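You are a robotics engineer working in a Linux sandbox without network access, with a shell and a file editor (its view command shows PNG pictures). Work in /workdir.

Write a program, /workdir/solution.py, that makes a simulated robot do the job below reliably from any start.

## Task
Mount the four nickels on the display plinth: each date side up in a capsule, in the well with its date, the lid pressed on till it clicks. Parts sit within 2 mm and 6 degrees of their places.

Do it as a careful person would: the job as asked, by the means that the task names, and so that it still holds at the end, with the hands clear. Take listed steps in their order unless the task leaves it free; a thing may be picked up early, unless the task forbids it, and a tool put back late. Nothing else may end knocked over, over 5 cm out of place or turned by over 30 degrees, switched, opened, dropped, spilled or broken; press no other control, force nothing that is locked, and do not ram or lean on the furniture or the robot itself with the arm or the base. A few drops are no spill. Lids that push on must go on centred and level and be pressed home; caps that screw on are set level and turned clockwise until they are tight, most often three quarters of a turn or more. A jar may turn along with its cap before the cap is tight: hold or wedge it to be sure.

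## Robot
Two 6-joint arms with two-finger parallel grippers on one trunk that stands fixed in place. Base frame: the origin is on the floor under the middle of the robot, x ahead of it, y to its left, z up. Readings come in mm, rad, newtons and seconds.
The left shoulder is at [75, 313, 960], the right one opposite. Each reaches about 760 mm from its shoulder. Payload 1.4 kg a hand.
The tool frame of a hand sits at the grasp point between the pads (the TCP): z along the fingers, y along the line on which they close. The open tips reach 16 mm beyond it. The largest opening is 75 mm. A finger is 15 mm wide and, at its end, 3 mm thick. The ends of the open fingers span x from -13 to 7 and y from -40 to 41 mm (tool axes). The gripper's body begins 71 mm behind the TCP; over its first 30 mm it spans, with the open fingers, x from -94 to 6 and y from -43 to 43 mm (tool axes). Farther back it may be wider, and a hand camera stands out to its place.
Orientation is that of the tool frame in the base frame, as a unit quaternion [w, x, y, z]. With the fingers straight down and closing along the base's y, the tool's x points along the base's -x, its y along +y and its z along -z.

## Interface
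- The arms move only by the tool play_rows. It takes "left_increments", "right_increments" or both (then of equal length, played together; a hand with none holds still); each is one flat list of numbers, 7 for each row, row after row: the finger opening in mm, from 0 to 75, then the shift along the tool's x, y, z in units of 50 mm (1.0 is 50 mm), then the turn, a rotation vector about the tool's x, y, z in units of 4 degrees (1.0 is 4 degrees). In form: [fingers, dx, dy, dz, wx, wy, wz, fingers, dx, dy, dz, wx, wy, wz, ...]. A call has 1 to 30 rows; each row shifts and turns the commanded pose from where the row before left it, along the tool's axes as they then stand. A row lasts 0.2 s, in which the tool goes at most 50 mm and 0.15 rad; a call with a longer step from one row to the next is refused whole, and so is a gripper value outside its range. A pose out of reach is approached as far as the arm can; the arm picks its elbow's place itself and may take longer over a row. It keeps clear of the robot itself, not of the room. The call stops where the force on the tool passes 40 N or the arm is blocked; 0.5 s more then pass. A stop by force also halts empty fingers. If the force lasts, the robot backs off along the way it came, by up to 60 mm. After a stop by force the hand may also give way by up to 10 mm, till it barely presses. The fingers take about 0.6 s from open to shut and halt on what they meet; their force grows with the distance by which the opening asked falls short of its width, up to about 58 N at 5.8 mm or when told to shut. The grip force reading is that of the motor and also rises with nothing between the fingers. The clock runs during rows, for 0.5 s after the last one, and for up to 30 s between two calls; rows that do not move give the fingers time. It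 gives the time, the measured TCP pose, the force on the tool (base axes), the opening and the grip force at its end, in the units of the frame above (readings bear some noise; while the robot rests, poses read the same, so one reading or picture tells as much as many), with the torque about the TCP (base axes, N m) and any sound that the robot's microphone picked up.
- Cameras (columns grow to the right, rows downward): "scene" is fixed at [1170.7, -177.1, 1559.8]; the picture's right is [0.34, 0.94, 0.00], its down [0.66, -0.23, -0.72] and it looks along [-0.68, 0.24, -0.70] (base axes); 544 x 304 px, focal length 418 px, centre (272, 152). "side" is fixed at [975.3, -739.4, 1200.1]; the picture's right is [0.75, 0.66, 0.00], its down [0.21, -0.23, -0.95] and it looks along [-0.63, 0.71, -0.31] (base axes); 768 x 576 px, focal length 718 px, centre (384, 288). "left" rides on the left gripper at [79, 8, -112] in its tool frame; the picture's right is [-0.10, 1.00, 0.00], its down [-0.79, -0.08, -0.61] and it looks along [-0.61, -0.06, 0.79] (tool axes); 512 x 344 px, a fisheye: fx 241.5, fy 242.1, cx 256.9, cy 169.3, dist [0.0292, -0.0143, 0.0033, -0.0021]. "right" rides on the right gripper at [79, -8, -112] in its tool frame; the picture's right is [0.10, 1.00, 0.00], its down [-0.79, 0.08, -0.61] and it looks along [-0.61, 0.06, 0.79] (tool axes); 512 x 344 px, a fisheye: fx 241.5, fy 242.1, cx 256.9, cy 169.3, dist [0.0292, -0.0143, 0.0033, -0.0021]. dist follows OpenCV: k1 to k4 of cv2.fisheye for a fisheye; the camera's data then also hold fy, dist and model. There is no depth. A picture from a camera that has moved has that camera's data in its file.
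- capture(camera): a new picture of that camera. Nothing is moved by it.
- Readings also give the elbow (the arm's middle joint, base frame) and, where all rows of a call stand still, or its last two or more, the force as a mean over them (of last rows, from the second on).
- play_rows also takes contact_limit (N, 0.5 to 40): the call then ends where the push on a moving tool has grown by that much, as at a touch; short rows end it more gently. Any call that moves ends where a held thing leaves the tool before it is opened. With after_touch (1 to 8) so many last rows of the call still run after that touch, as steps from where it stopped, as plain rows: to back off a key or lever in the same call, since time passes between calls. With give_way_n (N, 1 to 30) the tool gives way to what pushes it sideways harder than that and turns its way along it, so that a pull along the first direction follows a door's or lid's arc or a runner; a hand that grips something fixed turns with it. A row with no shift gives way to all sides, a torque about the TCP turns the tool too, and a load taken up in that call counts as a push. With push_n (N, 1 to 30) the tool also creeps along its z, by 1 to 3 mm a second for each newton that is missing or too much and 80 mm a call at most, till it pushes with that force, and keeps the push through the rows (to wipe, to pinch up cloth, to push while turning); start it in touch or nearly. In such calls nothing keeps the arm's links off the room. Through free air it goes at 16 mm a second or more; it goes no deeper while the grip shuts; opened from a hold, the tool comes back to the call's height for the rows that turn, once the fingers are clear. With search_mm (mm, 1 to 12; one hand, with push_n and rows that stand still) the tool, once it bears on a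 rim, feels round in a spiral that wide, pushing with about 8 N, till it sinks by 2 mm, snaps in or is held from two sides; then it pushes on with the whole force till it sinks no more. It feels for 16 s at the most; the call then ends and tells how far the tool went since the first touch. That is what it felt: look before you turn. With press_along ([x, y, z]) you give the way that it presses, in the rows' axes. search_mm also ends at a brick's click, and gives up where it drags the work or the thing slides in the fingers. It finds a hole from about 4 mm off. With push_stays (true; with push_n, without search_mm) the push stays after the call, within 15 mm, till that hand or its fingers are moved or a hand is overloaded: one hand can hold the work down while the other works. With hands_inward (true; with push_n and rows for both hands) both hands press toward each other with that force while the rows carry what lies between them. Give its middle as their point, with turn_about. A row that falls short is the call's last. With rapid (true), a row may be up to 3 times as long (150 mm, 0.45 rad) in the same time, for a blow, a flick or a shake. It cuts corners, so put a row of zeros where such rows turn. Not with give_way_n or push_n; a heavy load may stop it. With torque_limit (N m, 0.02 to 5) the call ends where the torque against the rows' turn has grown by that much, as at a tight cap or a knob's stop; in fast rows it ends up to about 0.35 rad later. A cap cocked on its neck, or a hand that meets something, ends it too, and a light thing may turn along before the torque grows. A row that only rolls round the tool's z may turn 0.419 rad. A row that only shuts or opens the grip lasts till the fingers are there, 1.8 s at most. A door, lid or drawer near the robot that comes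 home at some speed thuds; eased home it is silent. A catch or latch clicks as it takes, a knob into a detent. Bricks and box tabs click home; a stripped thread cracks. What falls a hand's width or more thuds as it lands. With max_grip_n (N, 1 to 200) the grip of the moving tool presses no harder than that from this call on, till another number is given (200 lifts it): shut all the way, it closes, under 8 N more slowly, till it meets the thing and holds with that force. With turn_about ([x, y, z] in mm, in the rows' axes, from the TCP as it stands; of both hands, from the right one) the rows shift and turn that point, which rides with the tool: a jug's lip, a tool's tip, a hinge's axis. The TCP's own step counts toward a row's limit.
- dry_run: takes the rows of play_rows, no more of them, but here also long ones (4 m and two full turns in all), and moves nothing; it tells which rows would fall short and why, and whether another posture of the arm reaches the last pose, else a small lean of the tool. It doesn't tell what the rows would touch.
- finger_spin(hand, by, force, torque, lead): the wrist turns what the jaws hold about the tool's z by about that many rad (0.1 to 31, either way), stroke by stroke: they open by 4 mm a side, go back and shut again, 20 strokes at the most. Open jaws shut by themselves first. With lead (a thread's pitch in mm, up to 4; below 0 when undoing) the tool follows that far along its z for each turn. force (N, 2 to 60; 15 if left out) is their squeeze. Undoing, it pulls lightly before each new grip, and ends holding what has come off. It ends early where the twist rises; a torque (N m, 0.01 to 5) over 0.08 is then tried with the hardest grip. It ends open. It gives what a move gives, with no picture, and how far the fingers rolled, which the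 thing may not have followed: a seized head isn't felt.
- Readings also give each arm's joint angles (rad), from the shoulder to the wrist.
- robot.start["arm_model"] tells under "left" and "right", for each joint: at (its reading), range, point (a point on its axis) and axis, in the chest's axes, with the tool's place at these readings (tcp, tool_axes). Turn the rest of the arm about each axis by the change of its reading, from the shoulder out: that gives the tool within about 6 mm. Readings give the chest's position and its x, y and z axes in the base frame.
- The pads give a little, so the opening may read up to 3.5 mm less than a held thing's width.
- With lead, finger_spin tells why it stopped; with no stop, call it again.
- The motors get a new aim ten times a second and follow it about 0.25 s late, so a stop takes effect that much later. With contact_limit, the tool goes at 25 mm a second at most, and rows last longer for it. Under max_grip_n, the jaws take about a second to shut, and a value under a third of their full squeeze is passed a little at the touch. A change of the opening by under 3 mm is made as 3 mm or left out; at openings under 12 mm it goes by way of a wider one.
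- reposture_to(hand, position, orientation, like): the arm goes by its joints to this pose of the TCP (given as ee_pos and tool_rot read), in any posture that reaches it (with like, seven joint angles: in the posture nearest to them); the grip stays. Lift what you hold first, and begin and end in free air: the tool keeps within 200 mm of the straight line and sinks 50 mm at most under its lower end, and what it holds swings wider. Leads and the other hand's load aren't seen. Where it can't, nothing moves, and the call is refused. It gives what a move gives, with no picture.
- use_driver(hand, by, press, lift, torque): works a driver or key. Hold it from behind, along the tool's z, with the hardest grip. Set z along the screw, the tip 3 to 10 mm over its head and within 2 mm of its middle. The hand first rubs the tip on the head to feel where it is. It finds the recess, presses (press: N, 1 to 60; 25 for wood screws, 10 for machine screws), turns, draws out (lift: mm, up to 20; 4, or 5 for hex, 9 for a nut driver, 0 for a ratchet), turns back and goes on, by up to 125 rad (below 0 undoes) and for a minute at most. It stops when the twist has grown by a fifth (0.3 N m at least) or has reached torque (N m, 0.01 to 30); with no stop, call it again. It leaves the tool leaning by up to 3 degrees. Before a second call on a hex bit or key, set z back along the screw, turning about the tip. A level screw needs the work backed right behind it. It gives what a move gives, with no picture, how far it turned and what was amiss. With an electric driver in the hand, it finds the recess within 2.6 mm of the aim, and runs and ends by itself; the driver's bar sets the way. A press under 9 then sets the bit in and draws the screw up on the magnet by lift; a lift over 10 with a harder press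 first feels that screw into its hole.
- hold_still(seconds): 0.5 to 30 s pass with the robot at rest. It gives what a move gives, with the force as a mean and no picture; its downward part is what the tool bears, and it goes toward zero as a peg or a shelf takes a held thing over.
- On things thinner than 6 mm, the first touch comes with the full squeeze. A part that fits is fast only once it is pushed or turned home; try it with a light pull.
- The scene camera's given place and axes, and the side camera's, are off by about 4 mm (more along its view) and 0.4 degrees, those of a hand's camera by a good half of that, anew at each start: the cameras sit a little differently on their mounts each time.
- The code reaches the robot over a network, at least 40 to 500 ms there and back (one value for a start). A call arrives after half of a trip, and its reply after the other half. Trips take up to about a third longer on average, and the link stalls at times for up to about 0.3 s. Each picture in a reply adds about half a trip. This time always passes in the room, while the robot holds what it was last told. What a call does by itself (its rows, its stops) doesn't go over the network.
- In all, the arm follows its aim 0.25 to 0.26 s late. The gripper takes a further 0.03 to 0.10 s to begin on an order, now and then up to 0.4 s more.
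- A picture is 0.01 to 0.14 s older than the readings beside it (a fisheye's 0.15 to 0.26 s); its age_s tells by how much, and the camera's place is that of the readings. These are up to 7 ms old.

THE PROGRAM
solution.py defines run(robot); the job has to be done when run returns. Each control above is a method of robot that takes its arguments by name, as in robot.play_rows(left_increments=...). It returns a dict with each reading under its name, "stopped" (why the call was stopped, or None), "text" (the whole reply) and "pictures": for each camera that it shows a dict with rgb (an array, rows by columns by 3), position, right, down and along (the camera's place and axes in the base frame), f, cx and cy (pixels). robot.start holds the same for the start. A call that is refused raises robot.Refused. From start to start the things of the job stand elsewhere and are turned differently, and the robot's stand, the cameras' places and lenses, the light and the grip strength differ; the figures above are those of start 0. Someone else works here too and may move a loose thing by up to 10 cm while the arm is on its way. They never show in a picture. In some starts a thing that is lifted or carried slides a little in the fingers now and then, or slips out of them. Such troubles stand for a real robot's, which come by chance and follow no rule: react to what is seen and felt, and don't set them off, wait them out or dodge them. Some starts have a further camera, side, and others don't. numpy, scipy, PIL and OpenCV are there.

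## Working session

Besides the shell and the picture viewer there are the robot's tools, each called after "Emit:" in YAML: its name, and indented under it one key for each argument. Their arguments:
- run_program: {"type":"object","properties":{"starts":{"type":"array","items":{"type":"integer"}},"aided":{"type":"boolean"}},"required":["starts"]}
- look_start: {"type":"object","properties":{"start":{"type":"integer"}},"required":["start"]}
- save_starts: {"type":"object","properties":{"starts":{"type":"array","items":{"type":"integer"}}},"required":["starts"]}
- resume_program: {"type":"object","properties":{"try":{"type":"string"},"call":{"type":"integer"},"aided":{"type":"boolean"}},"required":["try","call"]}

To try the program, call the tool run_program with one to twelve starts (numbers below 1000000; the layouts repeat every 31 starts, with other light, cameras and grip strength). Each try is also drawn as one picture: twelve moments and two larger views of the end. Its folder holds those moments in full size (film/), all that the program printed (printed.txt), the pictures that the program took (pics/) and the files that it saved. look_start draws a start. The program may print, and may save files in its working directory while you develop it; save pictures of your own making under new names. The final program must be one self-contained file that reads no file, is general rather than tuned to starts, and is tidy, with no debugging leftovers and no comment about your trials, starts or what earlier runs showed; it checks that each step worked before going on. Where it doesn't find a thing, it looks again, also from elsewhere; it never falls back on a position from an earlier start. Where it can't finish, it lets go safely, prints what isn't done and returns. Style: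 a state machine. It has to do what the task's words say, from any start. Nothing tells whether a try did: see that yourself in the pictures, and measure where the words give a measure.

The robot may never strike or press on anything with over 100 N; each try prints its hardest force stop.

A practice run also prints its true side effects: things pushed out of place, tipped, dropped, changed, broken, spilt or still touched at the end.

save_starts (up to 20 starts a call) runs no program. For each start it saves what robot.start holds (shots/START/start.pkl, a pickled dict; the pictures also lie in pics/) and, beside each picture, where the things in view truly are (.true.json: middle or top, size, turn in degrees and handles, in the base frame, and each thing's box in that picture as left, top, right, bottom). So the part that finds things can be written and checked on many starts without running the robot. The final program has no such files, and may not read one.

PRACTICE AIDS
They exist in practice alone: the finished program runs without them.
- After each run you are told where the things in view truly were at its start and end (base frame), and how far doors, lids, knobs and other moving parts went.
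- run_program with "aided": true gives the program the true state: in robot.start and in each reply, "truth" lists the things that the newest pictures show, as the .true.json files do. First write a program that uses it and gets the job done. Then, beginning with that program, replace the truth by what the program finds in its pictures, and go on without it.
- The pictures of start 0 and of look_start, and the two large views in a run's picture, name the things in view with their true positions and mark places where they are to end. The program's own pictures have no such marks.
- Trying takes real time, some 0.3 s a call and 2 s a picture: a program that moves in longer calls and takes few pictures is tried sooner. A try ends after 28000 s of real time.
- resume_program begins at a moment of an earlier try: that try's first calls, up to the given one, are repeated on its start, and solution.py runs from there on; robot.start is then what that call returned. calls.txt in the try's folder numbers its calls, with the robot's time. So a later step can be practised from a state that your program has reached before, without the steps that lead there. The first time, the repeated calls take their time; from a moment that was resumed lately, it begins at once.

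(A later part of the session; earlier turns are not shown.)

```bash
cd /workdir; cat src/h_job.py
```

```text
# ------------------------------------------------------------------ the job

CARRY_HEIGHT = TABLE_HEIGHT + 50
CHECK_HEIGHT = TABLE_HEIGHT + 40
HIGH = TABLE_HEIGHT + 130
NEAREST = 300.0         # any nearer to the trunk, a hand would meet it
MOST_TRIM = 5.5         # an aim farther off its goal would lean on what is in the way
PATIENCE = 7            # setbacks in a row before a well, or the job, is given up


class Well:
    def __init__(self, seat):
        self.seat, self.coin, self.stack, self.presses = seat, None, [], 0
        self.clicked = self.closed = self.given_up = self.unseated = False
        self.doubts = 0     # looks that are still due since a stray part was handled next to it

    def wants(self):
        return (CAPSULE, COIN, LID, None)[len(self.stack)]

    def place_for(self, kind):
        """Capsules go in the middle of the well, the rest in the middle of the capsule."""
        return np.r_[(self.seat if kind is CAPSULE else self.stack[0].place)[:2], kind.ends]


class Errand:
    """One part's way with one arm: to its well, or to a place where it can be taken up again."""

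    def __init__(self, arm, part, well, board, place):
        self.arm, self.part, self.well, self.board, self.place = arm, part, well, board, place
        self.nudges = self.searches = 0
        self.missed_at, self.pressed = None, False
        self.stance, self.askew = OVERHEAD, False     # for a stray part that cannot be picked up level


class Job:
    """The state machine: each state is a method that gives the next one."""

    def __init__(self, robot):
        self.robot = robot
        self.arms = [Arm(robot, "left"), Arm(robot, "right")]
        self.boards = [Board(name) for name in ("plinth", "coin", "capsule", "lid")]
        self.plinth, self.coin_board = self.boards[:2]
        self.table = Board("table")     # carries the parts that have strayed
        self.table.pose = level(0, 0, 0)
        self.coins = list(self.coin_board.parts)
        self.wells = [Well(seat) for seat in ROW]
        self.seen = {}                  # the boards' poses as the scene camera gives them
        self.home = self.active = self.errand = self.earlier = self.latest = None
        self.calibrated = False
        self.slides = self.setbacks = 0     # since the job last got further
        self.pushes = 0
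        self.mirages = []                   # where a stray part seemed to lie from afar but not from near

    def parts(self):
        return [part for board in self.boards + [self.table] for part in board.parts]

    def hulls(self):
        """Where the scene camera should see each board and each part."""
        things = {board: transform(pose, board.hull()) for board, pose in self.seen.items()}
        for part in self.parts():
            things[part] = transform(self.seen.get(part.board, part.board.pose), part.kind.hull() + part.place)
        return things

    # ---- moving about

    def retract(self, arm):
        arm.travel(arm.toward(arm.pose()[:3, 3], 440), max(CARRY_HEIGHT + 20, arm.pose()[2, 3]))
        arm.rise(TABLE_HEIGHT + 150)
        arm.realign()

    def park(self):
        arm = self.active
        if arm:
            self.retract(arm)
            arm.use(UPRIGHT)
            arm.move(arm.joints_for(np.array([250, arm.base[1] + 150 * arm.side, TABLE_HEIGHT + 205])))
        self.active = None

    def ready(self, arm, stance):
        """Parks the other arm and brings this one into a stance."""
        if self.active is not arm:
            self.park()
        elif arm.stance is not stance:
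            self.retract(arm)
        self.active = arm
        if arm.stance is not stance:
            angle = arm.side * min(arm.side * heading(arm.pose()[:3, 3] - arm.base), 0.1)
            arm.use(stance)
            arm.move(arm.joints_for(np.r_[arm.base[:2] + 420 * np.array([np.cos(angle), np.sin(angle)]), HIGH]))

    def look(self, arm, board, span=0, doubtful=None):
        """A hand's picture in which the board has been located, leaving a doubtful part aside; None if it is not there."""
        view = arm.view()
        bare = view.hidden.copy()
        if arm.held:
            view.hide(transform(inverse(arm.mount) @ frame(arm.held_at, arm.stance.level), arm.held.kind.hull()))
        if doubtful:
            view.hide(transform(inverse(arm.camera()) @ frame(doubtful.position()), doubtful.kind.hull()), 6)
        if board is self.table:
            for other in sorted(self.boards, key=lambda other: -other.gap(arm.pose()[:3, 3])) if span else ():
                if other.gap(arm.pose()[:3, 3]) < 90:
                    locate(arm, other, view, 25 if arm.sure else 80, 6)
        elif locate(arm, board, view, span) or not span and locate(arm, board, view, 15, 3):
            note_dates(arm, board, view)
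        else:
            return None
        view.hidden = bare
        return view

    def find(self, arm, board):
        """Looks for a board from high above: from several sides of where it was, then all over the table."""
        last = board.pose
        arm.rise(HIGH)
        for offset in ((0, 70, 0), (-70, 0, 0), (0, -70, 0)):
            arm.travel(last[:3, 3] + np.multiply(offset, (1, arm.side, 1)), HIGH + 20)
            if locate(arm, board, arm.view(), 150, 90 if board.labels else 44):
                return
        for y in (-150, 50, 250) if self.setbacks else ():
            board.pose = level(540, y * arm.side, flat(last)[2])
            arm.travel(board.pose[:3, 3], HIGH + 20)
            if locate(arm, board, arm.view(), 200, 180):
                return
        board.pose = last
        raise Trouble(f"the {board.name} board is not seen")

    def visit(self, arm, board, place):
        """Brings the tip over a place of a board and sees where the board is."""
        if board is self.table and not arm.sure:
            self.visit(arm, max(self.boards, key=lambda other: arm.spare(other.pose[:3, 3])), np.zeros(3))
        for _ in range(5):
            expected, low = transform(board.pose, place), arm.sure
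            arm.travel(expected, CARRY_HEIGHT if low else HIGH)
            view = self.look(arm, board, 110)
            if view is None:
                self.find(arm, board)
            elif low and length(transform(board.pose, place) - expected) < 25:
                return view
        raise Trouble(f"the {board.name} board is not seen steadily")

    def steer(self, arm, board, place, across, heights, point=None):
        """Settles until the camera sees the tip, or another point of the tool, near enough to a place of the board."""
        def near():
            miss[:] = arm.pose(point)[:3, 3] - transform(board.pose, place)
            say("MISS", miss @ board.pose[:3, :3])  # DEV
            return length(miss[:2]) < across + slack and heights[0] - slack < miss[2] < heights[1] + slack + lands

        miss, trim = np.zeros(3), arm.trim
        for attempt in range(20):
            slack, lands = 0.04 * attempt, np.clip(0.3 * (attempt - 6), 0, 2.5) if arm.held else 0
            arm.settle(transform(board.pose, place), point)
            found = near()
            if found:
                view = self.look(arm, board)
                if view is None:
                    raise Trouble(f"the {board.name} board is no longer seen")
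                found = near()
            gain = max(0.25, 0.7 / (1 + attempt)) * np.array([1, 1, not heights[0] < miss[2] < heights[1] or across > 3])
            arm.trim = np.clip(arm.trim - gain * miss, -MOST_TRIM, MOST_TRIM)
            if found:
                return view
            if attempt > 2 and length(miss) > 7:
                break
        arm.trim, arm.adrift = trim, True
        raise Trouble("the hand does not settle")

    def rub(self, arm, part, shift):
        """Draws a part along by shift, in its board's frame, with the shut fingertips on its middle."""
        board, top = part.board, part.place + part.kind.height * UP
        arm.opening = 3.0
        self.steer(arm, board, top + 8 * UP, 2, (-2.5, 2.5))
        shift = board.pose[:3, :3] @ shift
        way = shift / max(length(shift), 0.5)
        arm.touch(transform(board.pose, top), 2)
        aim = arm.exert(arm.joints_for(arm.pose()[:3, 3] + shift + way), way - 2 * UP)
        arm.play([*np.linspace(arm.aim, aim, 7 + int(length(shift) / 3)), aim])
        say("RUB", shift, arm.pose()[:3, 3] - transform(board.pose, top))  # DEV
        arm.rise(CHECK_HEIGHT)
        arm.grip(part.kind.gape)

    def straddle(self, arm, part):
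        """Sets the open fingertips down around a stray part. Which way up a lid lies is felt by the height of its middle."""
        def ground():
            return np.r_[part.position()[:2], TABLE_HEIGHT + floor]

        floor, middle = part.place[2], None
        sight(arm, part, self.steer(arm, self.table, part.place + (part.kind.height + 9) * UP, 4, (-4, 4)))
        if part.kind is LID:
            arm.grip(3)
            arm.touch(ground() - UP, 1.5)
            middle = arm.read("ee_pos")[2]
            arm.rise(arm.pose()[2, 3] + 12)
            arm.grip(LID.gape)
        sight(arm, part, self.steer(arm, self.table, ground() + (4 - TABLE_HEIGHT) * UP, 1.2, (-3, 3)))
        arm.touch(ground() - UP, 1.5)
        part.place[2] = arm.pose()[2, 3] - TABLE_HEIGHT
        if middle is not None:
            say("FELT", middle - arm.read("ee_pos")[2], part.flipped, truth(part))  # DEV
            part.flipped = middle - arm.read("ee_pos")[2] < 2.7

    def room(self, part, points):
        """The least distance of some points from whatever stands higher than they do, other than part."""
        discs = [(other.position() + other.kind.height * UP, other.kind.radius) for other in self.parts() if other is not part]
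        discs += [(transform(board.pose, post), board.post_radius) for board in self.boards for post in board.posts]
        things = [(top[2], np.linalg.norm((points - top)[:, :2], axis=1) - radius) for top, radius in discs]
        things += [(TABLE_HEIGHT + board.top, board.gap(points)) for board in self.boards]
        return min(gaps[points[:, 2] < height - 1.5].min(initial=50) for height, gaps in things)

    def best_stance(self, arm, part):
        """The room that the fingers have around a stray part at best, and the stance that gives it."""
        def merit(stance):
            fingers = arm.fingers_at(part.position(), stance, part.kind)
            if fingers is None:
                return -np.inf, -np.inf, stance
            across = (fingers[1] - fingers[0]) / length(fingers[1] - fingers[0])
            room = self.room(part, fingers)
            return min(room, 12) - 10 * length(np.cross(across, part.lean)) - 7 * abs(stance.tilt) * stance.odd, room, stance

        return max(map(merit, [OVERHEAD] + ODD_STANCES), key=lambda option: option[0])[1:]

    def way_out(self, part, fingers):
        """The first stretch of a short way for a stray part to where the fingers have more room; zeros if there is none."""
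        def merit(shift):
            return min(self.room(part, fingers + shift), 9) + min(self.errand.arm.spare(spot + shift), 0) - 0.05 * length(shift)

        spot = part.position()
        shifts = [size * np.array([np.cos(angle), np.sin(angle), 0]) for size in range(0, 60, 8) for angle in np.radians(range(0, 360, 15))]
        if not self.plinth.gap(spot):
            shifts = [shift for shift in shifts if not self.plinth.gap(spot + shift * (1.2 + 10 / max(length(shift), 1)))]
        least = min(self.room(part, spot[None]), part.kind.radius) - 1
        shift = max((shift for shift in shifts if self.room(part, np.linspace(spot, spot + shift, 12)) > least), key=merit)
        return shift * min(1.2, 40 / max(length(shift), 1))

    def anvil(self, arm, part):
        """The board and the vacant post on which an arm can turn a part over; None if there is none, or it was tried enough."""
        posts = [(arm.spare(transform(board.pose, post)), board, post) for board in self.boards for post in board.posts
                 if not board.parts_at(post)]
        spare, *best = max(posts, key=lambda found: min(found[0], 50), default=(0,))
        return best if spare > 5 and part.turns < 6 else None

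    def free_spot(self, arm, reach):
        """The middle of a free patch of table among the boards, somewhat less than reach from an arm's base."""
        centres = np.array([board.pose[:2, 3] for board in self.boards])
        low, high = np.maximum(centres.min(0) - (0, 30), (NEAREST + 60, -np.inf)), centres.max(0) + (100, 30)
        spots = np.array([(x, y, TABLE_HEIGHT) for x in np.arange(low[0], high[0], 8) for y in np.arange(low[1], high[1], 8)])
        gaps = np.min([Room(self.latest, self.seen).gap_at(spots)] + [board.gap(spots) for board in self.boards], 0)
        spare = reach - np.linalg.norm((spots - arm.base)[:, :2], axis=1)
        say("FREE", *[x[np.argmax(np.minimum(gaps, 70) + np.minimum(spare, 0) + np.minimum(210 - spare, 0))] for x in (spots, gaps, spare)])  # DEV
        return spots[np.argmax(np.minimum(gaps, 70) + np.minimum(spare, 0) + np.minimum(210 - spare, 0))]

    def plausible(self, stray):
        """Whether a sighting can be the part that is sought, and not another one, a post, an empty well or the trunk."""
        eye, below = self.active.camera()[:3, 3], self.errand.well.stack if stray.kind is LID else []
        ray = stray.position() + stray.kind.height * UP - eye
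        others = [part.position() + part.kind.height * UP for part in self.parts() if part not in [self.errand.part, *below]]
        others += [transform(board.pose, post) for board in self.boards[2:] for post in board.posts if stray.kind is COIN]
        if any(length(np.cross(ray, other - eye)) < 3 * length(ray) for other in others):
            return False
        if self.plinth.gap(stray.position()) > 0:
            return stray.position()[0] > NEAREST
        there = transform(inverse(self.plinth.pose), stray.position())
        return there[2] > 8 and not (stray.flipped and min(length((there - seat)[:2]) for seat in ROW) < 6)

    def picture(self, camera):
        reply = self.robot.capture(camera=camera)
        trace("picture", self.arms[0], reply)  # DEV
        return View(reply["pictures"][camera])

    def spare(self, position):
        return max(arm.spare(position) for arm in self.arms)

    def well_spare(self, well):
        return self.spare(transform(self.plinth.pose, well.seat))

    # ---- states: finding things

    def survey(self):
        view = View(self.robot.start["pictures"]["scene"])
        orders = (self.boards, self.boards[:2] + self.boards[:1:-1])
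        found = max((find_boards(view, view.pose, order, []) for order in orders),
                    key=lambda found: sum(score for score, _ in found.values()))
        for board, (score, pose) in found.items():
            board.pose = self.seen[board] = pose
        self.latest, self.earlier = view, (view, self.hulls())
        return self.calibrate
< truncated lines 287-663 >
..., and sees where that has got to."""
        self.active.rise(CARRY_HEIGHT)
        home, self.home = self.home, None
        offset = flat(self.seen[self.plinth]) - flat(self.plinth.pose)
        self.earlier = self.overview(), self.hulls()
        self.home, self.plinth.pose = home, level(*flat(self.seen[self.plinth]) - offset)

    def slide(self):
        """Slides the plinth, no farther than it must, to where the arms reach the wells that wait."""
        plinth = self.plinth
        self.slides += 1
        room = Room(self.overview(), self.seen)
        self.home = room.start if self.home is None else self.home
        offset = room.start - flat(plinth.pose)
        need = Need([well.seat for well in self.waiting()], [(arm.base[:2] + offset[:2], arm.reach - 4) for arm in self.arms])
        margin, goal = room.best_pose(need, self.home)
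        say("SLIDE", margin, (goal - room.start) * (1, 1, 57.3), "offset", offset)  # DEV
        if margin < need.margin(*room.start) + 2:
            return self.inspect
        pinch, stance = self.choose_pinch([level(*pose - offset) for pose in np.linspace(room.start, goal, 7)], room)
        arm = pinch.arm
        self.ready(arm, stance)
        arm.opening = min(75.0, pinch.width + 20)
        self.visit(arm, plinth, pinch.place)
        self.steer(arm, plinth, pinch.place + 16 * UP, 4, (-4, 4))
        self.steer(arm, plinth, pinch.place + 6 * UP, 2.5, (-2, 2))
        arm.touch(transform(plinth.pose, pinch.place), 1.5)
        arm.grip(0, max_grip_n=200)
        say("PINCH", arm.hand, pinch.place, pinch.width, np.degrees(stance.tilt), stance.roll, arm.read("opening"), arm.now()[2])  # DEV
        try:
            self.tow(arm, pinch, goal, lambda pose: need.margin(*pose) > min(margin - 2, 9))
            arm.move(arm.now(), pace=10)
        except (Trouble, self.robot.Refused) as trouble:
            print(f"The hold on the plinth ended early: {trouble}")
            say("TOW", trouble)  # DEV
        arm.grip(min(75.0, arm.read("opening") + 16))
        self.review()
        reached = need.margin(*flat(self.seen[plinth]))
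        say("SLID", reached, leeway(self.home, *flat(self.seen[plinth])))  # DEV
        if apart(self.seen[plinth], level(*goal)) < apart(level(*room.start), level(*goal)) - 15:
            self.slides = min(self.slides, 1)
        return self.slide if reached < min(margin - 5, 2) and self.slides < 4 else self.inspect

    def choose_pinch(self, path, room):
        """The hold that is firmest and lasts longest along the path, and the stance that takes it."""
        best = ((0,), None, None)
        for arm, well, tilt in itertools.product(self.arms, self.empty_wells(), (36, 42, 46)):
            for side in [(0, -1, 0)] + [(np.sign(well.seat[0]), 0, 0)] * (well in self.wells[1:-1]):
                pinch = Pinch(arm, well.seat, np.array(side, float), self.plinth)
                stances = list(itertools.takewhile(bool, (pinch.stance(pose, tilt) for pose in path)))
                if len(stances) > 1 and room.gap_at(transform(level(*room.start), pinch.outside)) > 0:
                    elbow = arm.solve(transform(path[0], pinch.place), stances[0])[2]
                    merit = (min(len(stances), 3), elbow > EASY_ELBOW, pinch.width, len(stances), min(elbow, 0.9), -abs(tilt - 42))
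                    best = max(best, (merit, pinch, stances[0]), key=lambda option: option[0])
        if best[1] is None:
            raise Trouble("the plinth is out of reach")
        return best[1:]

    def tow(self, arm, pinch, goal, enough):
        """Draws the held plinth straight toward goal, stroke by stroke, until it is far enough or the hold gives."""
        def left():
            gap = goal - flat(self.seen[self.plinth])
            return np.r_[gap[:2], GYRATION * wrap(gap[2])]

        plinth, pull, whole, gripped, blind = self.plinth, 3.5, left(), arm.read("opening"), 0
        for _ in range(int(length(whole) / 6) + 8):
            before, seen, hand = left(), self.seen[plinth], arm.pose()
            if enough(flat(seen)) or length(before) < 3 or blind > 3 or not pinch.width - 7 < arm.read("opening") < gripped + 0.7:
                break
            step = before - whole * max(0, (before @ whole / length(whole) - STROKE) / length(whole))
            step *= min(1, 1.3 * STROKE / length(step))
            way = step / length(step)
            target = level(*flat(plinth.pose) + step / (1, 1, GYRATION)) @ inverse(plinth.pose) @ hand
            joints = arm.chain.solve(frame(target[:3, 3], tool_turn(heading(target[:3, 2]), arm.stance.tilt)), arm.now(), arm.tip)
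            if not arm.manages(joints):
                break
            force = pull * way * (1, 1, 0)
            torque = (pull * GYRATION * way[2] + np.cross(plinth.pose[:3, 3] - hand[:3, 3], force)[2]) * UP
            aim = arm.exert(joints, force - 1.2 * UP, torque)
            arm.play(arm.ramp([aim], 8) + [aim])
            carried = [level(*pose[:2, 3], heading(pose[:3, 2])) for pose in (arm.pose(), hand)]
            expected = level(*flat(seen) + flat(carried[0] @ inverse(carried[1]) @ plinth.pose) - flat(plinth.pose))
            blind = 0 if self.track(arm, expected) else blind + 1
            say("TOW", pull, step, before - left(), "blind", blind, (flat(expected) - flat(self.seen[plinth])) * (1, 1, 80),  # DEV
                "z", arm.pose()[2, 3] - 760, arm.read("opening"), (1e3 * (arm.aim - arm.joints())).round())  # DEV
            pull = np.clip(pull + 0.1 * (0.7 * step - (before - left())) @ way + 0.3 * (length(before - left()) < 2), 2, 8.5)

    def restore(self):
        """Pushes the plinth back toward its own place."""
        plinth, room = self.plinth, Room(self.overview(), self.seen)
        say("RESTORE", leeway(self.home, *room.start), (room.start - self.home) * (1, 1, 57.3))  # DEV
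        if leeway(self.home, *room.start) > 6 or self.pushes >= 6:
            return self.finish
        self.pushes += 1
        offset = room.start - flat(plinth.pose)
        choice = room.best_push({arm: (arm.base[:2] + offset[:2], arm.reach_in(PUSHING) - 6) for arm in self.arms}, self.home)
        if choice is None:
            return self.finish
        arm, push, distance, goal = choice
        say("PUSH", arm.hand, push.place, distance, (flat(goal) - self.home) * (1, 1, 57.3))  # DEV
        self.ready(arm, PUSHING)
        arm.opening, start = 3.0, push.start(plinth.pose, arm.base)
        self.visit(arm, plinth, start)
        self.steer(arm, plinth, start + 28 * UP, 2.5, (-4, 4))
        arm.touch(transform(plinth.pose, start), 1.5)
        try:
            self.shove(arm, push, distance, goal, room)
            arm.move(arm.joints_near(arm.pose()[:3, 3] + plinth.pose[:3, :3] @ (4 * UP - 8 * push.inward), 0), pace=10)
        except (Trouble, self.robot.Refused) as trouble:
            print(f"The push on the plinth ended early: {trouble}")
            say("SHOVE", trouble)  # DEV
        self.review()
        return self.restore

    def shove(self, arm, push, distance, goal, room):
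        """Slides the fingertips along the table, stroke by stroke, as long as that brings the plinth nearer to goal."""
        plinth, force, floor, blind = self.plinth, 1.0, arm.pose()[2, 3], 0
        for _ in range(int(distance / 6) + 8):
            seen, hand, inward = self.seen[plinth], arm.pose()[:3, 3], plinth.pose[:3, :3] @ push.inward
            ahead, lifted = seen @ push.motion(STROKE), hand[2] > floor + 5
            if (apart(ahead, goal) > apart(seen, goal) or leeway(self.home, *flat(seen)) > 20
                    or room.clearance(ahead) < min(2, room.clearance(seen)) or blind > 4 or hand[2] > floor + 13):
                break
            standoff = (transform(plinth.pose, push.place) - hand) @ inward
            target = transform(plinth.pose @ push.motion(0 if lifted else STROKE), push.place - standoff * push.inward)
            joints = arm.solve(np.r_[target[:2], min(hand[2], floor)], PUSHING)
            if not arm.manages(joints):
                break
            aim = arm.exert(joints, (1 if lifted else force) * inward - 2.2 * UP)
            arm.play(arm.ramp([aim], 8) + [aim])
            gone = length((arm.pose()[:3, 3] - hand)[:2])
            blind = 0 if self.track(arm, seen @ push.motion(max(0, gone - max(0, standoff - 10)))) else blind + 1
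            say("SHOVE", force, standoff, gone, (flat(self.seen[plinth]) - flat(seen)) * (1, 1, 80), "model", (flat(seen @ push.motion(gone)) - flat(seen)) * (1, 1, 80),  # DEV
                blind, "z", arm.pose()[2, 3] - 760, (1e3 * (arm.aim - arm.joints())).round())  # DEV
            if not lifted:
                force = np.clip(force + 0.12 * (0.8 * STROKE - gone), 1, 8)

    # ---- states: after trouble

    def recover(self):
        """Gets the hand free, then takes the work up again or gives it up."""
        arm, errand = self.active, self.errand
        if arm:
            if arm.held and not arm.grips(arm.held.kind):
                errand.missed_at, arm.held = arm.pose(arm.held_at)[:3, 3], None
            if not arm.held and arm.read("opening") > 8:
                arm.grip(min(75, arm.read("opening") + 10))
            arm.rise(max(CARRY_HEIGHT, arm.pose()[2, 3]))
            if arm.adrift:
                self.retract(arm)
        holds = arm and arm.held
        if self.setbacks > PATIENCE:
            if errand is None or errand.well.given_up:
                return self.finish
            errand.well.given_up, self.setbacks = True, 0
            return self.put_back if holds else self.decide
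        if holds:
            return self.carry_on
        if self.setbacks % 2 == 0 or errand is None:
            self.overview()
        if errand is None:
            return self.inspect if self.calibrated else self.calibrate
        if errand.part not in self.parts():
            return self.seek if errand.searches < 2 else self.decide
        return self.check if errand.part.board is errand.board is not self.table else self.decide

    def seek(self):
        """Looks for a part that has gone astray: where the scene has changed, then all along its way."""
        errand = self.errand
        part, missed_at, origin = errand.part, errand.missed_at, errand.part.position()
        errand.searches += 1
        way = np.linspace(missed_at, origin, int(length(missed_at - origin) / 80) + 2)
        spots = [(spot, 28) for spot in new_spots(*self.earlier, self.overview(), self.hulls(), way)]
        spots += [(spot, 75) for spot in way] + [(missed_at + 80 * np.array([np.cos(angle), np.sin(angle), 0]), 100)
                                                 for angle in np.radians(np.arange(0, 360, 72))]
        known = [(other.board, other.place, other.kind) for other in self.parts()]
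        for spot, span in spots:
            arm = errand.arm if errand.arm.spare(spot) > -40 else max(self.arms, key=lambda arm: arm.spare(spot))
            if arm.solve(arm.toward(np.r_[spot[:2], HIGH - 40], arm.reach - 40), OVERHEAD) is None:
                continue
            self.ready(arm, OVERHEAD)
            arm.opening = 75.0
            arm.travel(spot, HIGH - 40)
            view = self.look(arm, self.table, span)
            wells = [(self.plinth, seat + CAPSULE.ends * UP, CAPSULE) for seat in ROW if span > 30]
            for board, place, kind in known + wells:
                view.hide(transform(inverse(arm.camera()) @ board.pose @ frame(place), kind.hull()), 2)
            stray = Part(part.kind, self.table, (*spot[:2], BOARD_TOP))
            if scan(arm, stray, view, span, lambda shown: self.plausible(shown) and all(
                    length((shown.position() - mirage)[:2]) > 6 for mirage in self.mirages)):
                say("FOUND", stray.place, truth(stray))  # DEV
                for board, place, within in ((errand.board, errand.place, 9), (part.board, part.place, 4)):
                    there = transform(inverse(board.pose), stray.position())
                    if board is not self.table and length((there - place)[:2]) < within and there[2] > place[2] - 8:
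                        part.lay(board, (*there[:2], place[2]))
                        return self.check if board is errand.board else self.decide
                part.lay(self.table, stray.place)
                return self.decide
        self.mirages = []
        in_capsule = errand.board is self.plinth and part.kind is COIN and errand.searches == 1
        if length((missed_at - transform(errand.board.pose, errand.place))[:2]) < (70 if in_capsule else 12):
            part.lay(errand.board, errand.place)
            return self.check
        raise Trouble(f"the {part.kind.name} is not found")

    def audit(self):
        """Sees whether a capsule is still in its well, and rubs it back with all that it holds if not."""
        well = max(self.wells, key=lambda well: well.doubts)
        well.doubts -= 1
        shell = [part for part in well.stack if part.kind is not COIN][-1]
        arm = max(self.arms, key=lambda arm: (min(arm.spare(shell.position()), 0), arm is self.active))
        self.ready(arm, OVERHEAD)
        arm.opening = LID.gape
        view = self.visit(arm, self.plinth, shell.place)
        seen = sight(arm, shell, view) or scan(arm, shell, view, 22)
        gap = (well.seat - shell.place) * (1, 1, 0)
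        say("AUDIT", shell.kind.name, seen, gap, truth(shell))  # DEV
        well.unseated = length(gap) > shell.kind.snug + 0.8
        if seen and not well.unseated:
            well.doubts = 0
        elif seen:
            for part in well.stack:
                part.place = np.r_[shell.place[:2], part.place[2]]
            if well.doubts:
                self.rub(arm, well.stack[-1], gap)
                for part in well.stack:
                    part.place = part.place + 0.8 * gap
        return self.decide

    # ---- states: the end

    def finish(self):
        """Lays down what a hand may still hold, and clears the hands."""
        arm = self.active
        if arm and arm.held:
            arm.touch(arm.pose()[:3, 3] * (1, 1, 0) + (TABLE_HEIGHT + 12) * UP, 2)
            kind, arm.held = arm.held.kind, None
            arm.grip(kind.gape)
            arm.rise(CARRY_HEIGHT)
        self.park()
        say("DONE")  # DEV
        return None

    def report(self):
        for number, well in enumerate(self.wells, 1):
            if not well.closed:
                lack = f"has no {well.wants().name}" if well.wants() else "has a lid that is not pressed home"
                print(f"Not done: well {number} {lack}.")
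            if well.unseated:
                print(f"Not done: the capsule of well {number} is off its seat.")
        if self.home is not None and leeway(self.home, *flat(self.seen[self.plinth])) < 0:
            print("Not done: the plinth is not back in its place.")
        if all(well.closed and not well.unseated for well in self.wells):
            print("All four nickels are mounted.")
```

```bash
cd /workdir; sed -n 286,665p src/h_job.py
```

```text
        return self.calibrate

    def calibrate(self):
        """Finds where each hand's camera sits, with a light board behind the dark fingers."""
        for arm in sorted(self.arms, key=lambda arm: arm.spare(self.plinth.pose[:3, 3])):
            self.ready(arm, OVERHEAD)
            tries = []
            for board in sorted(self.boards[1:], key=lambda board: -arm.spare(board.pose[:3, 3])):
                arm.travel(board.pose[:3, 3], HIGH)
                tries.append(arm.calibrate())
                if tries[-1][0] > 0.8:
                    break
            arm.mount = max(tries, key=lambda found: found[0])[1]
        self.calibrated = True
        return self.inspect

    def inspect(self):
        """Sees with a hand's camera where the plinth lies for the arms."""
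        arm = max(self.arms, key=lambda arm: arm.spare(self.plinth.pose[:3, 3]))
        self.ready(arm, OVERHEAD)
        arm.opening = 75.0
        self.visit(arm, self.plinth, PLINTH_TOP * UP)
        return self.decide

    def read_dates(self):
        """Pairs each well with the coin whose label looks the same."""
        for sharpness, offset in ((0.9, 35), (1.2, -30), (1.4, 20)):
            for board, k in itertools.product((self.plinth, self.coin_board), (1, 2, 0, 3)):
                if board.dates[k][0] < sharpness:
                    place = board.labels[k] + (0, offset, 0)
                    arm = max(self.arms, key=lambda arm: min(arm.spare(transform(board.pose, place)), 0) + (arm is self.active))
                    self.ready(arm, OVERHEAD)
                    arm.opening = 75.0
                    self.visit(arm, board, place)
            order, lead = pair_dates(self.plinth, self.coin_board)
            if lead > 0.15:
                for well, k in zip(self.wells, order):
                    well.coin = self.coins[k]
                return self.decide
        raise Trouble("the dates cannot be read")

    # ---- states: choosing the next step

    def decide(self):
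        self.errand = None
        for arm in self.arms:
            arm.reach = arm.reach_in(OVERHEAD)
        if any(well.doubts for well in self.wells):
            return self.audit
        work = self.waiting()
        say("DECIDE", [round(arm.reach) for arm in self.arms], [round(self.well_spare(well)) for well in self.wells])  # DEV
        if not work:
            return self.finish if self.home is None else self.restore
        untouched = self.home is None and not self.plinth.parts
        if self.empty_wells() and self.slides < 4 and min(map(self.well_spare, work)) < (4 if untouched else -4):
            return self.slide
        if self.wells[0].coin is None:
            return self.read_dates
        options = [option for well in work for option in self.options(well)]
        if not options:
            work[0].given_up = self.setbacks > 2
            raise Trouble(f"no {work[0].wants().name} is within reach")
        self.errand = min(options, key=lambda option: option[0])[1]
        if not self.errand.well.wants():
            return self.press
        return self.size_up if self.errand.part.board is self.table else self.pick

    def waiting(self):
        return [well for well in self.wells if not (well.closed or well.given_up)]

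    def empty_wells(self):
        return [well for well in self.wells if not self.plinth.parts_at(well.seat)]

    def reaching(self, position):
        """The arms that reach a position with ease, else the one that just does."""
        return [arm for arm in self.arms if arm.spare(position) >= np.clip(self.spare(position), -RESERVE, 0)]

    def options(self, well):
        """The errands that bring the well's next part to it or nearer, each with its rank."""
        kind, workers = well.wants(), self.reaching(transform(self.plinth.pose, well.seat))
        if kind is None:
            for arm in workers:
                yield (-1, arm is not self.active), Errand(arm, well.stack[-1], well, self.plinth, well.place_for(LID))
        for part in self.parts():
            if part.kind is not kind or part.board is self.plinth or kind is COIN and part is not well.coin or any(
                    other.place[2] + other.kind.hollow > part.place[2] + 1 for other in part.board.parts_at(part.place) if other is not part):
                continue
            for arm in self.reaching(part.position()):
                if part.flipped and not self.anvil(arm, part):
                    continue
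                ease = (arm is not self.active, self.well_spare(well), -arm.spare(part.position()))
                if arm in workers:
                    yield (9 if part.picks > 9 else part.board.name == kind.name, *ease), Errand(arm, part, well, self.plinth, well.place_for(kind))
                    continue
                for post in self.coin_board.posts:
                    shared = min(other.spare(transform(self.coin_board.pose, post)) for other in self.arms)
                    below = self.coin_board.parts_at(post)
                    if shared > 0 and (not below or kind is not COIN and all(other.kind is COIN for other in below)):
                        place = post + (sum(other.kind.height for other in below) - kind.hollow) * UP
                        yield (2 + len(below), *ease, -shared), Errand(arm, part, well, self.coin_board, place)

    # ---- states: handling parts

    def pick(self):
        arm, part = self.errand.arm, self.errand.part
        kind, board = part.kind, part.board
        say("PICK", kind.name, arm.hand, board.name, part.place, "spare", arm.spare(part.position()))  # DEV
        part.picks += 1
        self.ready(arm, OVERHEAD)
        arm.opening = kind.gape
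        seen = sight(arm, part, self.visit(arm, board, part.place))
        if arm.spare(part.position()) < -RESERVE:
            raise Trouble(f"the {kind.name} is out of reach")
        seen |= sight(arm, part, self.steer(arm, board, part.place + (kind.height + 7) * UP, 4, (-4, 4)))
        for again in (True, True, False) if seen else (False,):
            sight(arm, part, self.steer(arm, board, part.place + kind.grip * UP, 1.5, (-1.0, 0.6)))
            if self.take(arm, part, again):
                return self.put
        raise self.missed(part, "is not gripped")

    def take(self, arm, part, fussy=False):
        """Shuts the fingers and lifts the part if they hold it, and hold it deep enough where that is asked; else opens them."""
        arm.grip(0, max_grip_n=20)
        arm.held_at = transform(inverse(arm.pose((0, 0, 0))), part.position()) * (1, 0, 1)
        say("HELD", arm.stance.level.T @ (arm.held_at - arm.tip), arm.read("opening"), truth(part))  # DEV
        if not arm.grips(part.kind) or fussy and arm.held_height() + part.kind.grip > 2:
            arm.grip(part.kind.gape)
            return False
        arm.held, arm.clicked, self.errand.well.presses = part, False, 0
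        part.board.parts.remove(part)
        arm.rise(CARRY_HEIGHT)
        return True

    def missed(self, part, how):
        """Strikes a part off its board, so that it will be sought; gives the trouble to raise."""
        part.board.parts.remove(part)
        self.errand.missed_at = part.position()
        return Trouble(f"the {part.kind.name} {how}")

    def size_up(self):
        """Looks at a stray part from near, with the fingers out of the way, and chooses how to get hold of it."""
        errand = self.errand
        arm, part = errand.arm, errand.part
        part.picks += 1
        self.ready(arm, OVERHEAD)
        arm.opening = 75.0
        if not any(scan(arm, part, self.visit(arm, self.table, part.place + offset), 25, self.plausible)
                   for offset in ((0, 0, 0), (-20, 0, 0), (0, 20 * arm.side, 0))):
            self.mirages.append(part.position())
            raise self.missed(part, "is not seen from near")
        spot = part.position()
        part.place[2] = max([0, part.place[2] - 7] + [board.top for board in self.boards if not board.gap(spot)])
        fingers = arm.fingers_at(part.position(), OVERHEAD, part.kind)
        if fingers is None:
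            raise Trouble(f"the {part.kind.name} is out of reach")
        for well in self.wells:
            if well.stack and length(well.stack[0].position() - spot) < 60:
                well.doubts = 4
        level_enough = not part.lean.any() and self.room(part, part.position()[None] + 5.5 * UP) > part.kind.radius + 1
        room, errand.stance = self.best_stance(arm, part)
        say("SIZE", part.kind.name, arm.hand, part.place, np.degrees(length(part.lean)), level_enough, self.room(part, fingers), room, np.degrees(errand.stance.tilt), errand.stance.roll, truth(part))  # DEV
        if level_enough and self.room(part, fingers) > min(5, max(room - 2, 1)) or part.picks > 16:
            return self.pick_stray
        shift = self.way_out(part, fingers) if room < 1 and part.picks % 3 else np.zeros(3)
        if not shift.any():
            return self.fetch
        self.rub(arm, part, shift)
        part.place, part.lean = part.place + 0.7 * shift, np.zeros(3)
        return self.decide

    def pick_stray(self):
        arm, part = self.errand.arm, self.errand.part
        arm.opening = part.kind.gape
        self.straddle(arm, part)
        if part.flipped and not self.anvil(arm, part):
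            raise Trouble(f"the {part.kind.name} lies upside down")
        self.errand.askew = part.kind is COIN and not part.likeness and part.picks < 6
        if not self.take(arm, part):
            raise self.missed(part, "is not gripped")
        return self.carry_on

    def fetch(self):
        """Takes a stray part that leans or is hemmed in, with the fingers turned to where they have room."""
        arm, part = self.errand.arm, self.errand.part
        board = min(self.boards, key=lambda board: board.gap(part.position()))
        place = transform(inverse(board.pose), part.position())
        self.errand.askew = True
        self.ready(arm, self.errand.stance)
        arm.opening = part.kind.gape
        self.visit(arm, board, place)
        self.steer(arm, board, np.r_[place[:2], max(place[2] + 12, 26)], 1.5, (-3, 3))
        part.place = transform(board.pose, place) - TABLE_HEIGHT * UP
        arm.glide(arm.joints_for(part.position() + 2 * UP), 6)
        say("DOWN", arm.pose()[:3, 3] - part.position())  # DEV
        arm.touch(part.position() - UP, 1)
        say("DOWN", arm.pose()[:3, 3] - part.position())  # DEV
        if not self.take(arm, part):
            raise self.missed(part, "is not gripped")
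        return self.set_down

    def carry_on(self):
        """The next step with the part in the hand."""
        return self.set_down if self.errand.askew else self.turn_over if self.errand.part.flipped else self.put

    def set_down(self):
        """Lays a part that is held askew, or whose face has not shown, on a free patch of the table."""
        arm, part = self.errand.arm, self.errand.part
        self.visit(arm, self.table, self.free_spot(arm, arm.reach_in(arm.stance) - 15) - TABLE_HEIGHT * UP)
        spot = np.r_[arm.pose()[:2, 3], TABLE_HEIGHT]
        arm.glide(arm.joints_for(spot + 3 * UP), 9)
        arm.held, part.flipped = None, False
        part.lay(self.table, spot - TABLE_HEIGHT * UP)
        arm.grip(part.kind.gape)
        arm.rise(CARRY_HEIGHT)
        return self.decide

    def turn_over(self):
        """Cocks the loosely held part on the edge of a post, leans it past upright and lets it topple onto the table."""
        errand = self.errand
        arm, part = errand.arm, errand.part
        anvil = self.anvil(arm, part)
        if anvil is None:
            return self.put_back
        board, post = anvil
        self.ready(arm, OVERHEAD)
        self.visit(arm, board, post)
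        front = arm.pose()[:3, 0] * (1, 1, 0) @ board.pose[:3, :3]
        edge = post + (board.post_radius + 4.5) * front / length(front)
        self.steer(arm, board, edge + 9 * UP, 4, (-4, 4), arm.held_at)
        self.steer(arm, board, edge + 3 * UP, 1.2, (-2, 2), arm.held_at)
        arm.grip(0, max_grip_n=3)
        below = arm.pose()[:3, 3] - 0.65 * part.kind.radius * UP
        for force in (1, 3, 5):
            arm.touch(below, force)
        arm.rise(CARRY_HEIGHT)
        arm.picture(); say("COCKED", board.name, post, held_truth(arm, part))  # DEV
        spot = self.free_spot(arm, arm.reach - 40)
        self.ready(arm, PUSHING)
        self.visit(arm, self.table, spot - TABLE_HEIGHT * UP)
        arm.use(TIPPING)
        away = (spot - arm.base) * (1, 1, 0)
        arm.move(arm.joints_for(spot + 15 * away / length(away) + 60 * UP))
        arm.rise(TABLE_HEIGHT + 32)
        arm.picture(); say("TIPPED", arm.pose()[:3, 3], held_truth(arm, part))  # DEV
        arm.held, errand.missed_at = None, spot
        part.flipped, part.turns, part.other_likeness = False, part.turns + 1, part.likeness
        arm.grip(part.kind.gape)
        arm.rise(CARRY_HEIGHT)
        return self.seek

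    def put(self):
        errand = self.errand
        arm, part, board, place = errand.arm, errand.part, errand.board, errand.place
        mounts = board is self.plinth
        release = np.r_[place[:2], part.kind.released + arm.held_height() if mounts else place[2] + 0.7]
        say("PUT", part.kind.name, arm.hand, board.name, release, "spare", arm.spare(transform(board.pose, place)))  # DEV
        self.ready(arm, OVERHEAD)
        release = release + inject(self)  # DEV
        sight_held(arm, self.visit(arm, board, place))
        arm.reach = arm.reach_in(OVERHEAD)
        if arm.spare(transform(board.pose, place)) < (-8 if self.empty_wells() and self.slides < 4 else -RESERVE) and board is not part.board:
            self.setbacks += 1
            return self.put_back
        sight_held(arm, self.steer(arm, board, release + 9 * UP, 4, (-4, 4), arm.held_at))
        self.steer(arm, board, release, 0.6 if mounts else 1.2, (-2.0, 1.0), arm.held_at)
        arm.held = None
        part.lay(board, place)
        arm.grip(part.kind.gape)
        arm.rise(CHECK_HEIGHT)
        return self.check

    def put_back(self):
        errand = self.errand
        self.errand = Errand(errand.arm, errand.part, errand.well, errand.part.board, errand.part.place)
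        return self.put

    def check(self):
        """Sees whether the part that was let go lies in its seat."""
        errand = self.errand
        arm, part, board, well = errand.arm, errand.part, errand.board, errand.well
        self.ready(arm, OVERHEAD)
        arm.opening = part.kind.gape
        near = length(arm.pose()[:3, 3] - part.position()) < 45
        view = near and self.look(arm, board, doubtful=part) or self.visit(arm, board, part.place)
        in_capsule = board is self.plinth and part.kind is COIN
        if in_capsule and sight(arm, well.stack[0], view):
            errand.place = well.place_for(COIN)
        gone = in_capsule and looks_empty(arm, well.stack[0], view)
        seen = not gone and (sight(arm, part, view) or scan(arm, part, view, 14))
        off = length((part.place - errand.place)[:2])
        say("CHECK", part.kind.name, seen, part.place - errand.place, truth(part))  # DEV
        well.stack = [other for other in well.stack if other is not part]
        well.clicked |= arm.clicked and part.kind is LID and board is self.plinth
        if gone or not (seen or in_capsule or errand.searches or well.clicked):
            raise self.missed(part, "is not seen in its place")
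        if board is self.plinth:
            allowed = part.kind.snug + 0.2 * self.setbacks + (0.8 if errand.nudges else 0)
            sits = well.clicked or off < allowed and well.presses < 2 and (seen or errand.nudges or self.setbacks > 3)
            if sits or errand.nudges > 3 and off < 2.5:
                well.stack.append(part)
                well.closed = errand.pressed
                if well.closed or part.kind is not LID:
                    self.slides = self.setbacks = 0
                return self.decide
            if in_capsule and errand.nudges < 4 and off < 10:
                return self.nudge
        if board is self.plinth or off > 7:
            board.parts.remove(part)
            part.lay(self.table, part.position() - TABLE_HEIGHT * UP)
            raise Trouble(f"the {part.kind.name} does not sit in its place")
        return self.decide

    def nudge(self):
        """Rubs a coin that may lie askew toward its seat."""
        errand = self.errand
        arm, coin = errand.arm, errand.part
        errand.nudges += 1
        gap = (errand.place - coin.place) * (1, 1, 0)
        self.rub(arm, coin, gap)
        coin.place = (coin.place + errand.place) / 2 if length(gap) > 3 else errand.place
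        return self.check

    def press(self):
        """Presses the lid home with the shut fingertips, harder until it clicks."""
        arm, well = self.errand.arm, self.errand.well
        top = well.place_for(LID) + LID.height * UP
        if arm is not self.active or length(arm.pose()[:3, 3] - transform(self.plinth.pose, top)) > 40:
            self.ready(arm, OVERHEAD)
            self.visit(arm, self.plinth, top)
        arm.opening, arm.clicked = 3.0, well.clicked
        well.presses += 1
        self.steer(arm, self.plinth, top + 11 * UP, 1.5, (-3, 2.5))
        joints = arm.joints_for(transform(self.plinth.pose, top))
        way = 0.4 * arm.pose()[:3, 2] * (1, 1, 0) - UP
        for force in (1, 6, 10, 13, 16, 19, 22):
            aim = arm.exert(joints, force * way)
            arm.play(arm.ramp([aim], 6) + [aim])
            if arm.clicked and force > 12:
                break
        say("PRESS", force, arm.clicked, (1e3 * (arm.aim - arm.joints())).round())  # DEV
        arm.move(joints, pace=10)
        arm.rise(CHECK_HEIGHT)
        if not arm.clicked:
            raise Trouble("the lid does not click")
        well.clicked, self.errand.pressed = True, True
        arm.grip(LID.gape)
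        return self.check

    # ---- states: sliding the plinth

    def overview(self):
        """Parks the arms and follows the boards with the scene camera. The plinth's own place moves with it when another moves it."""
        self.park()
        view = self.latest = self.picture("scene")
        for board in self.boards:
            poses = (follow(view, board, self.seen[board], span, turn) for span, turn in ((25, 6), (140, 44), (400, 180)))
            pose = next((pose for pose in poses if pose is not None), None)
            if pose is None:
                continue
            if board is self.plinth and self.home is not None and apart(pose, self.seen[board]) > 25:
                self.home = self.home + flat(pose) - flat(self.seen[board])
            if apart(pose, board.pose) > 40:
                board.pose = pose
            self.seen[board] = pose
        return view

    def track(self, arm, expected):
        """Follows the plinth with the scene camera while an arm moves it; tells whether it shows."""
        plinth, before, view = self.plinth, self.seen[self.plinth], self.picture("scene")
        for hull in arm.limbs():
            view.hide(transform(inverse(view.pose), hull))
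        found = follow(view, plinth, expected, 22, 10)
        self.seen[plinth] = expected if found is None else found
        plinth.pose = level(*flat(plinth.pose) + flat(self.seen[plinth]) - flat(before))
        return found is not None

    def review(self):
        """Clears the hand after it has moved the plinth, and sees where that has got to."""
        self.active.rise(CARRY_HEIGHT)
        home, self.home = self.home, None
```

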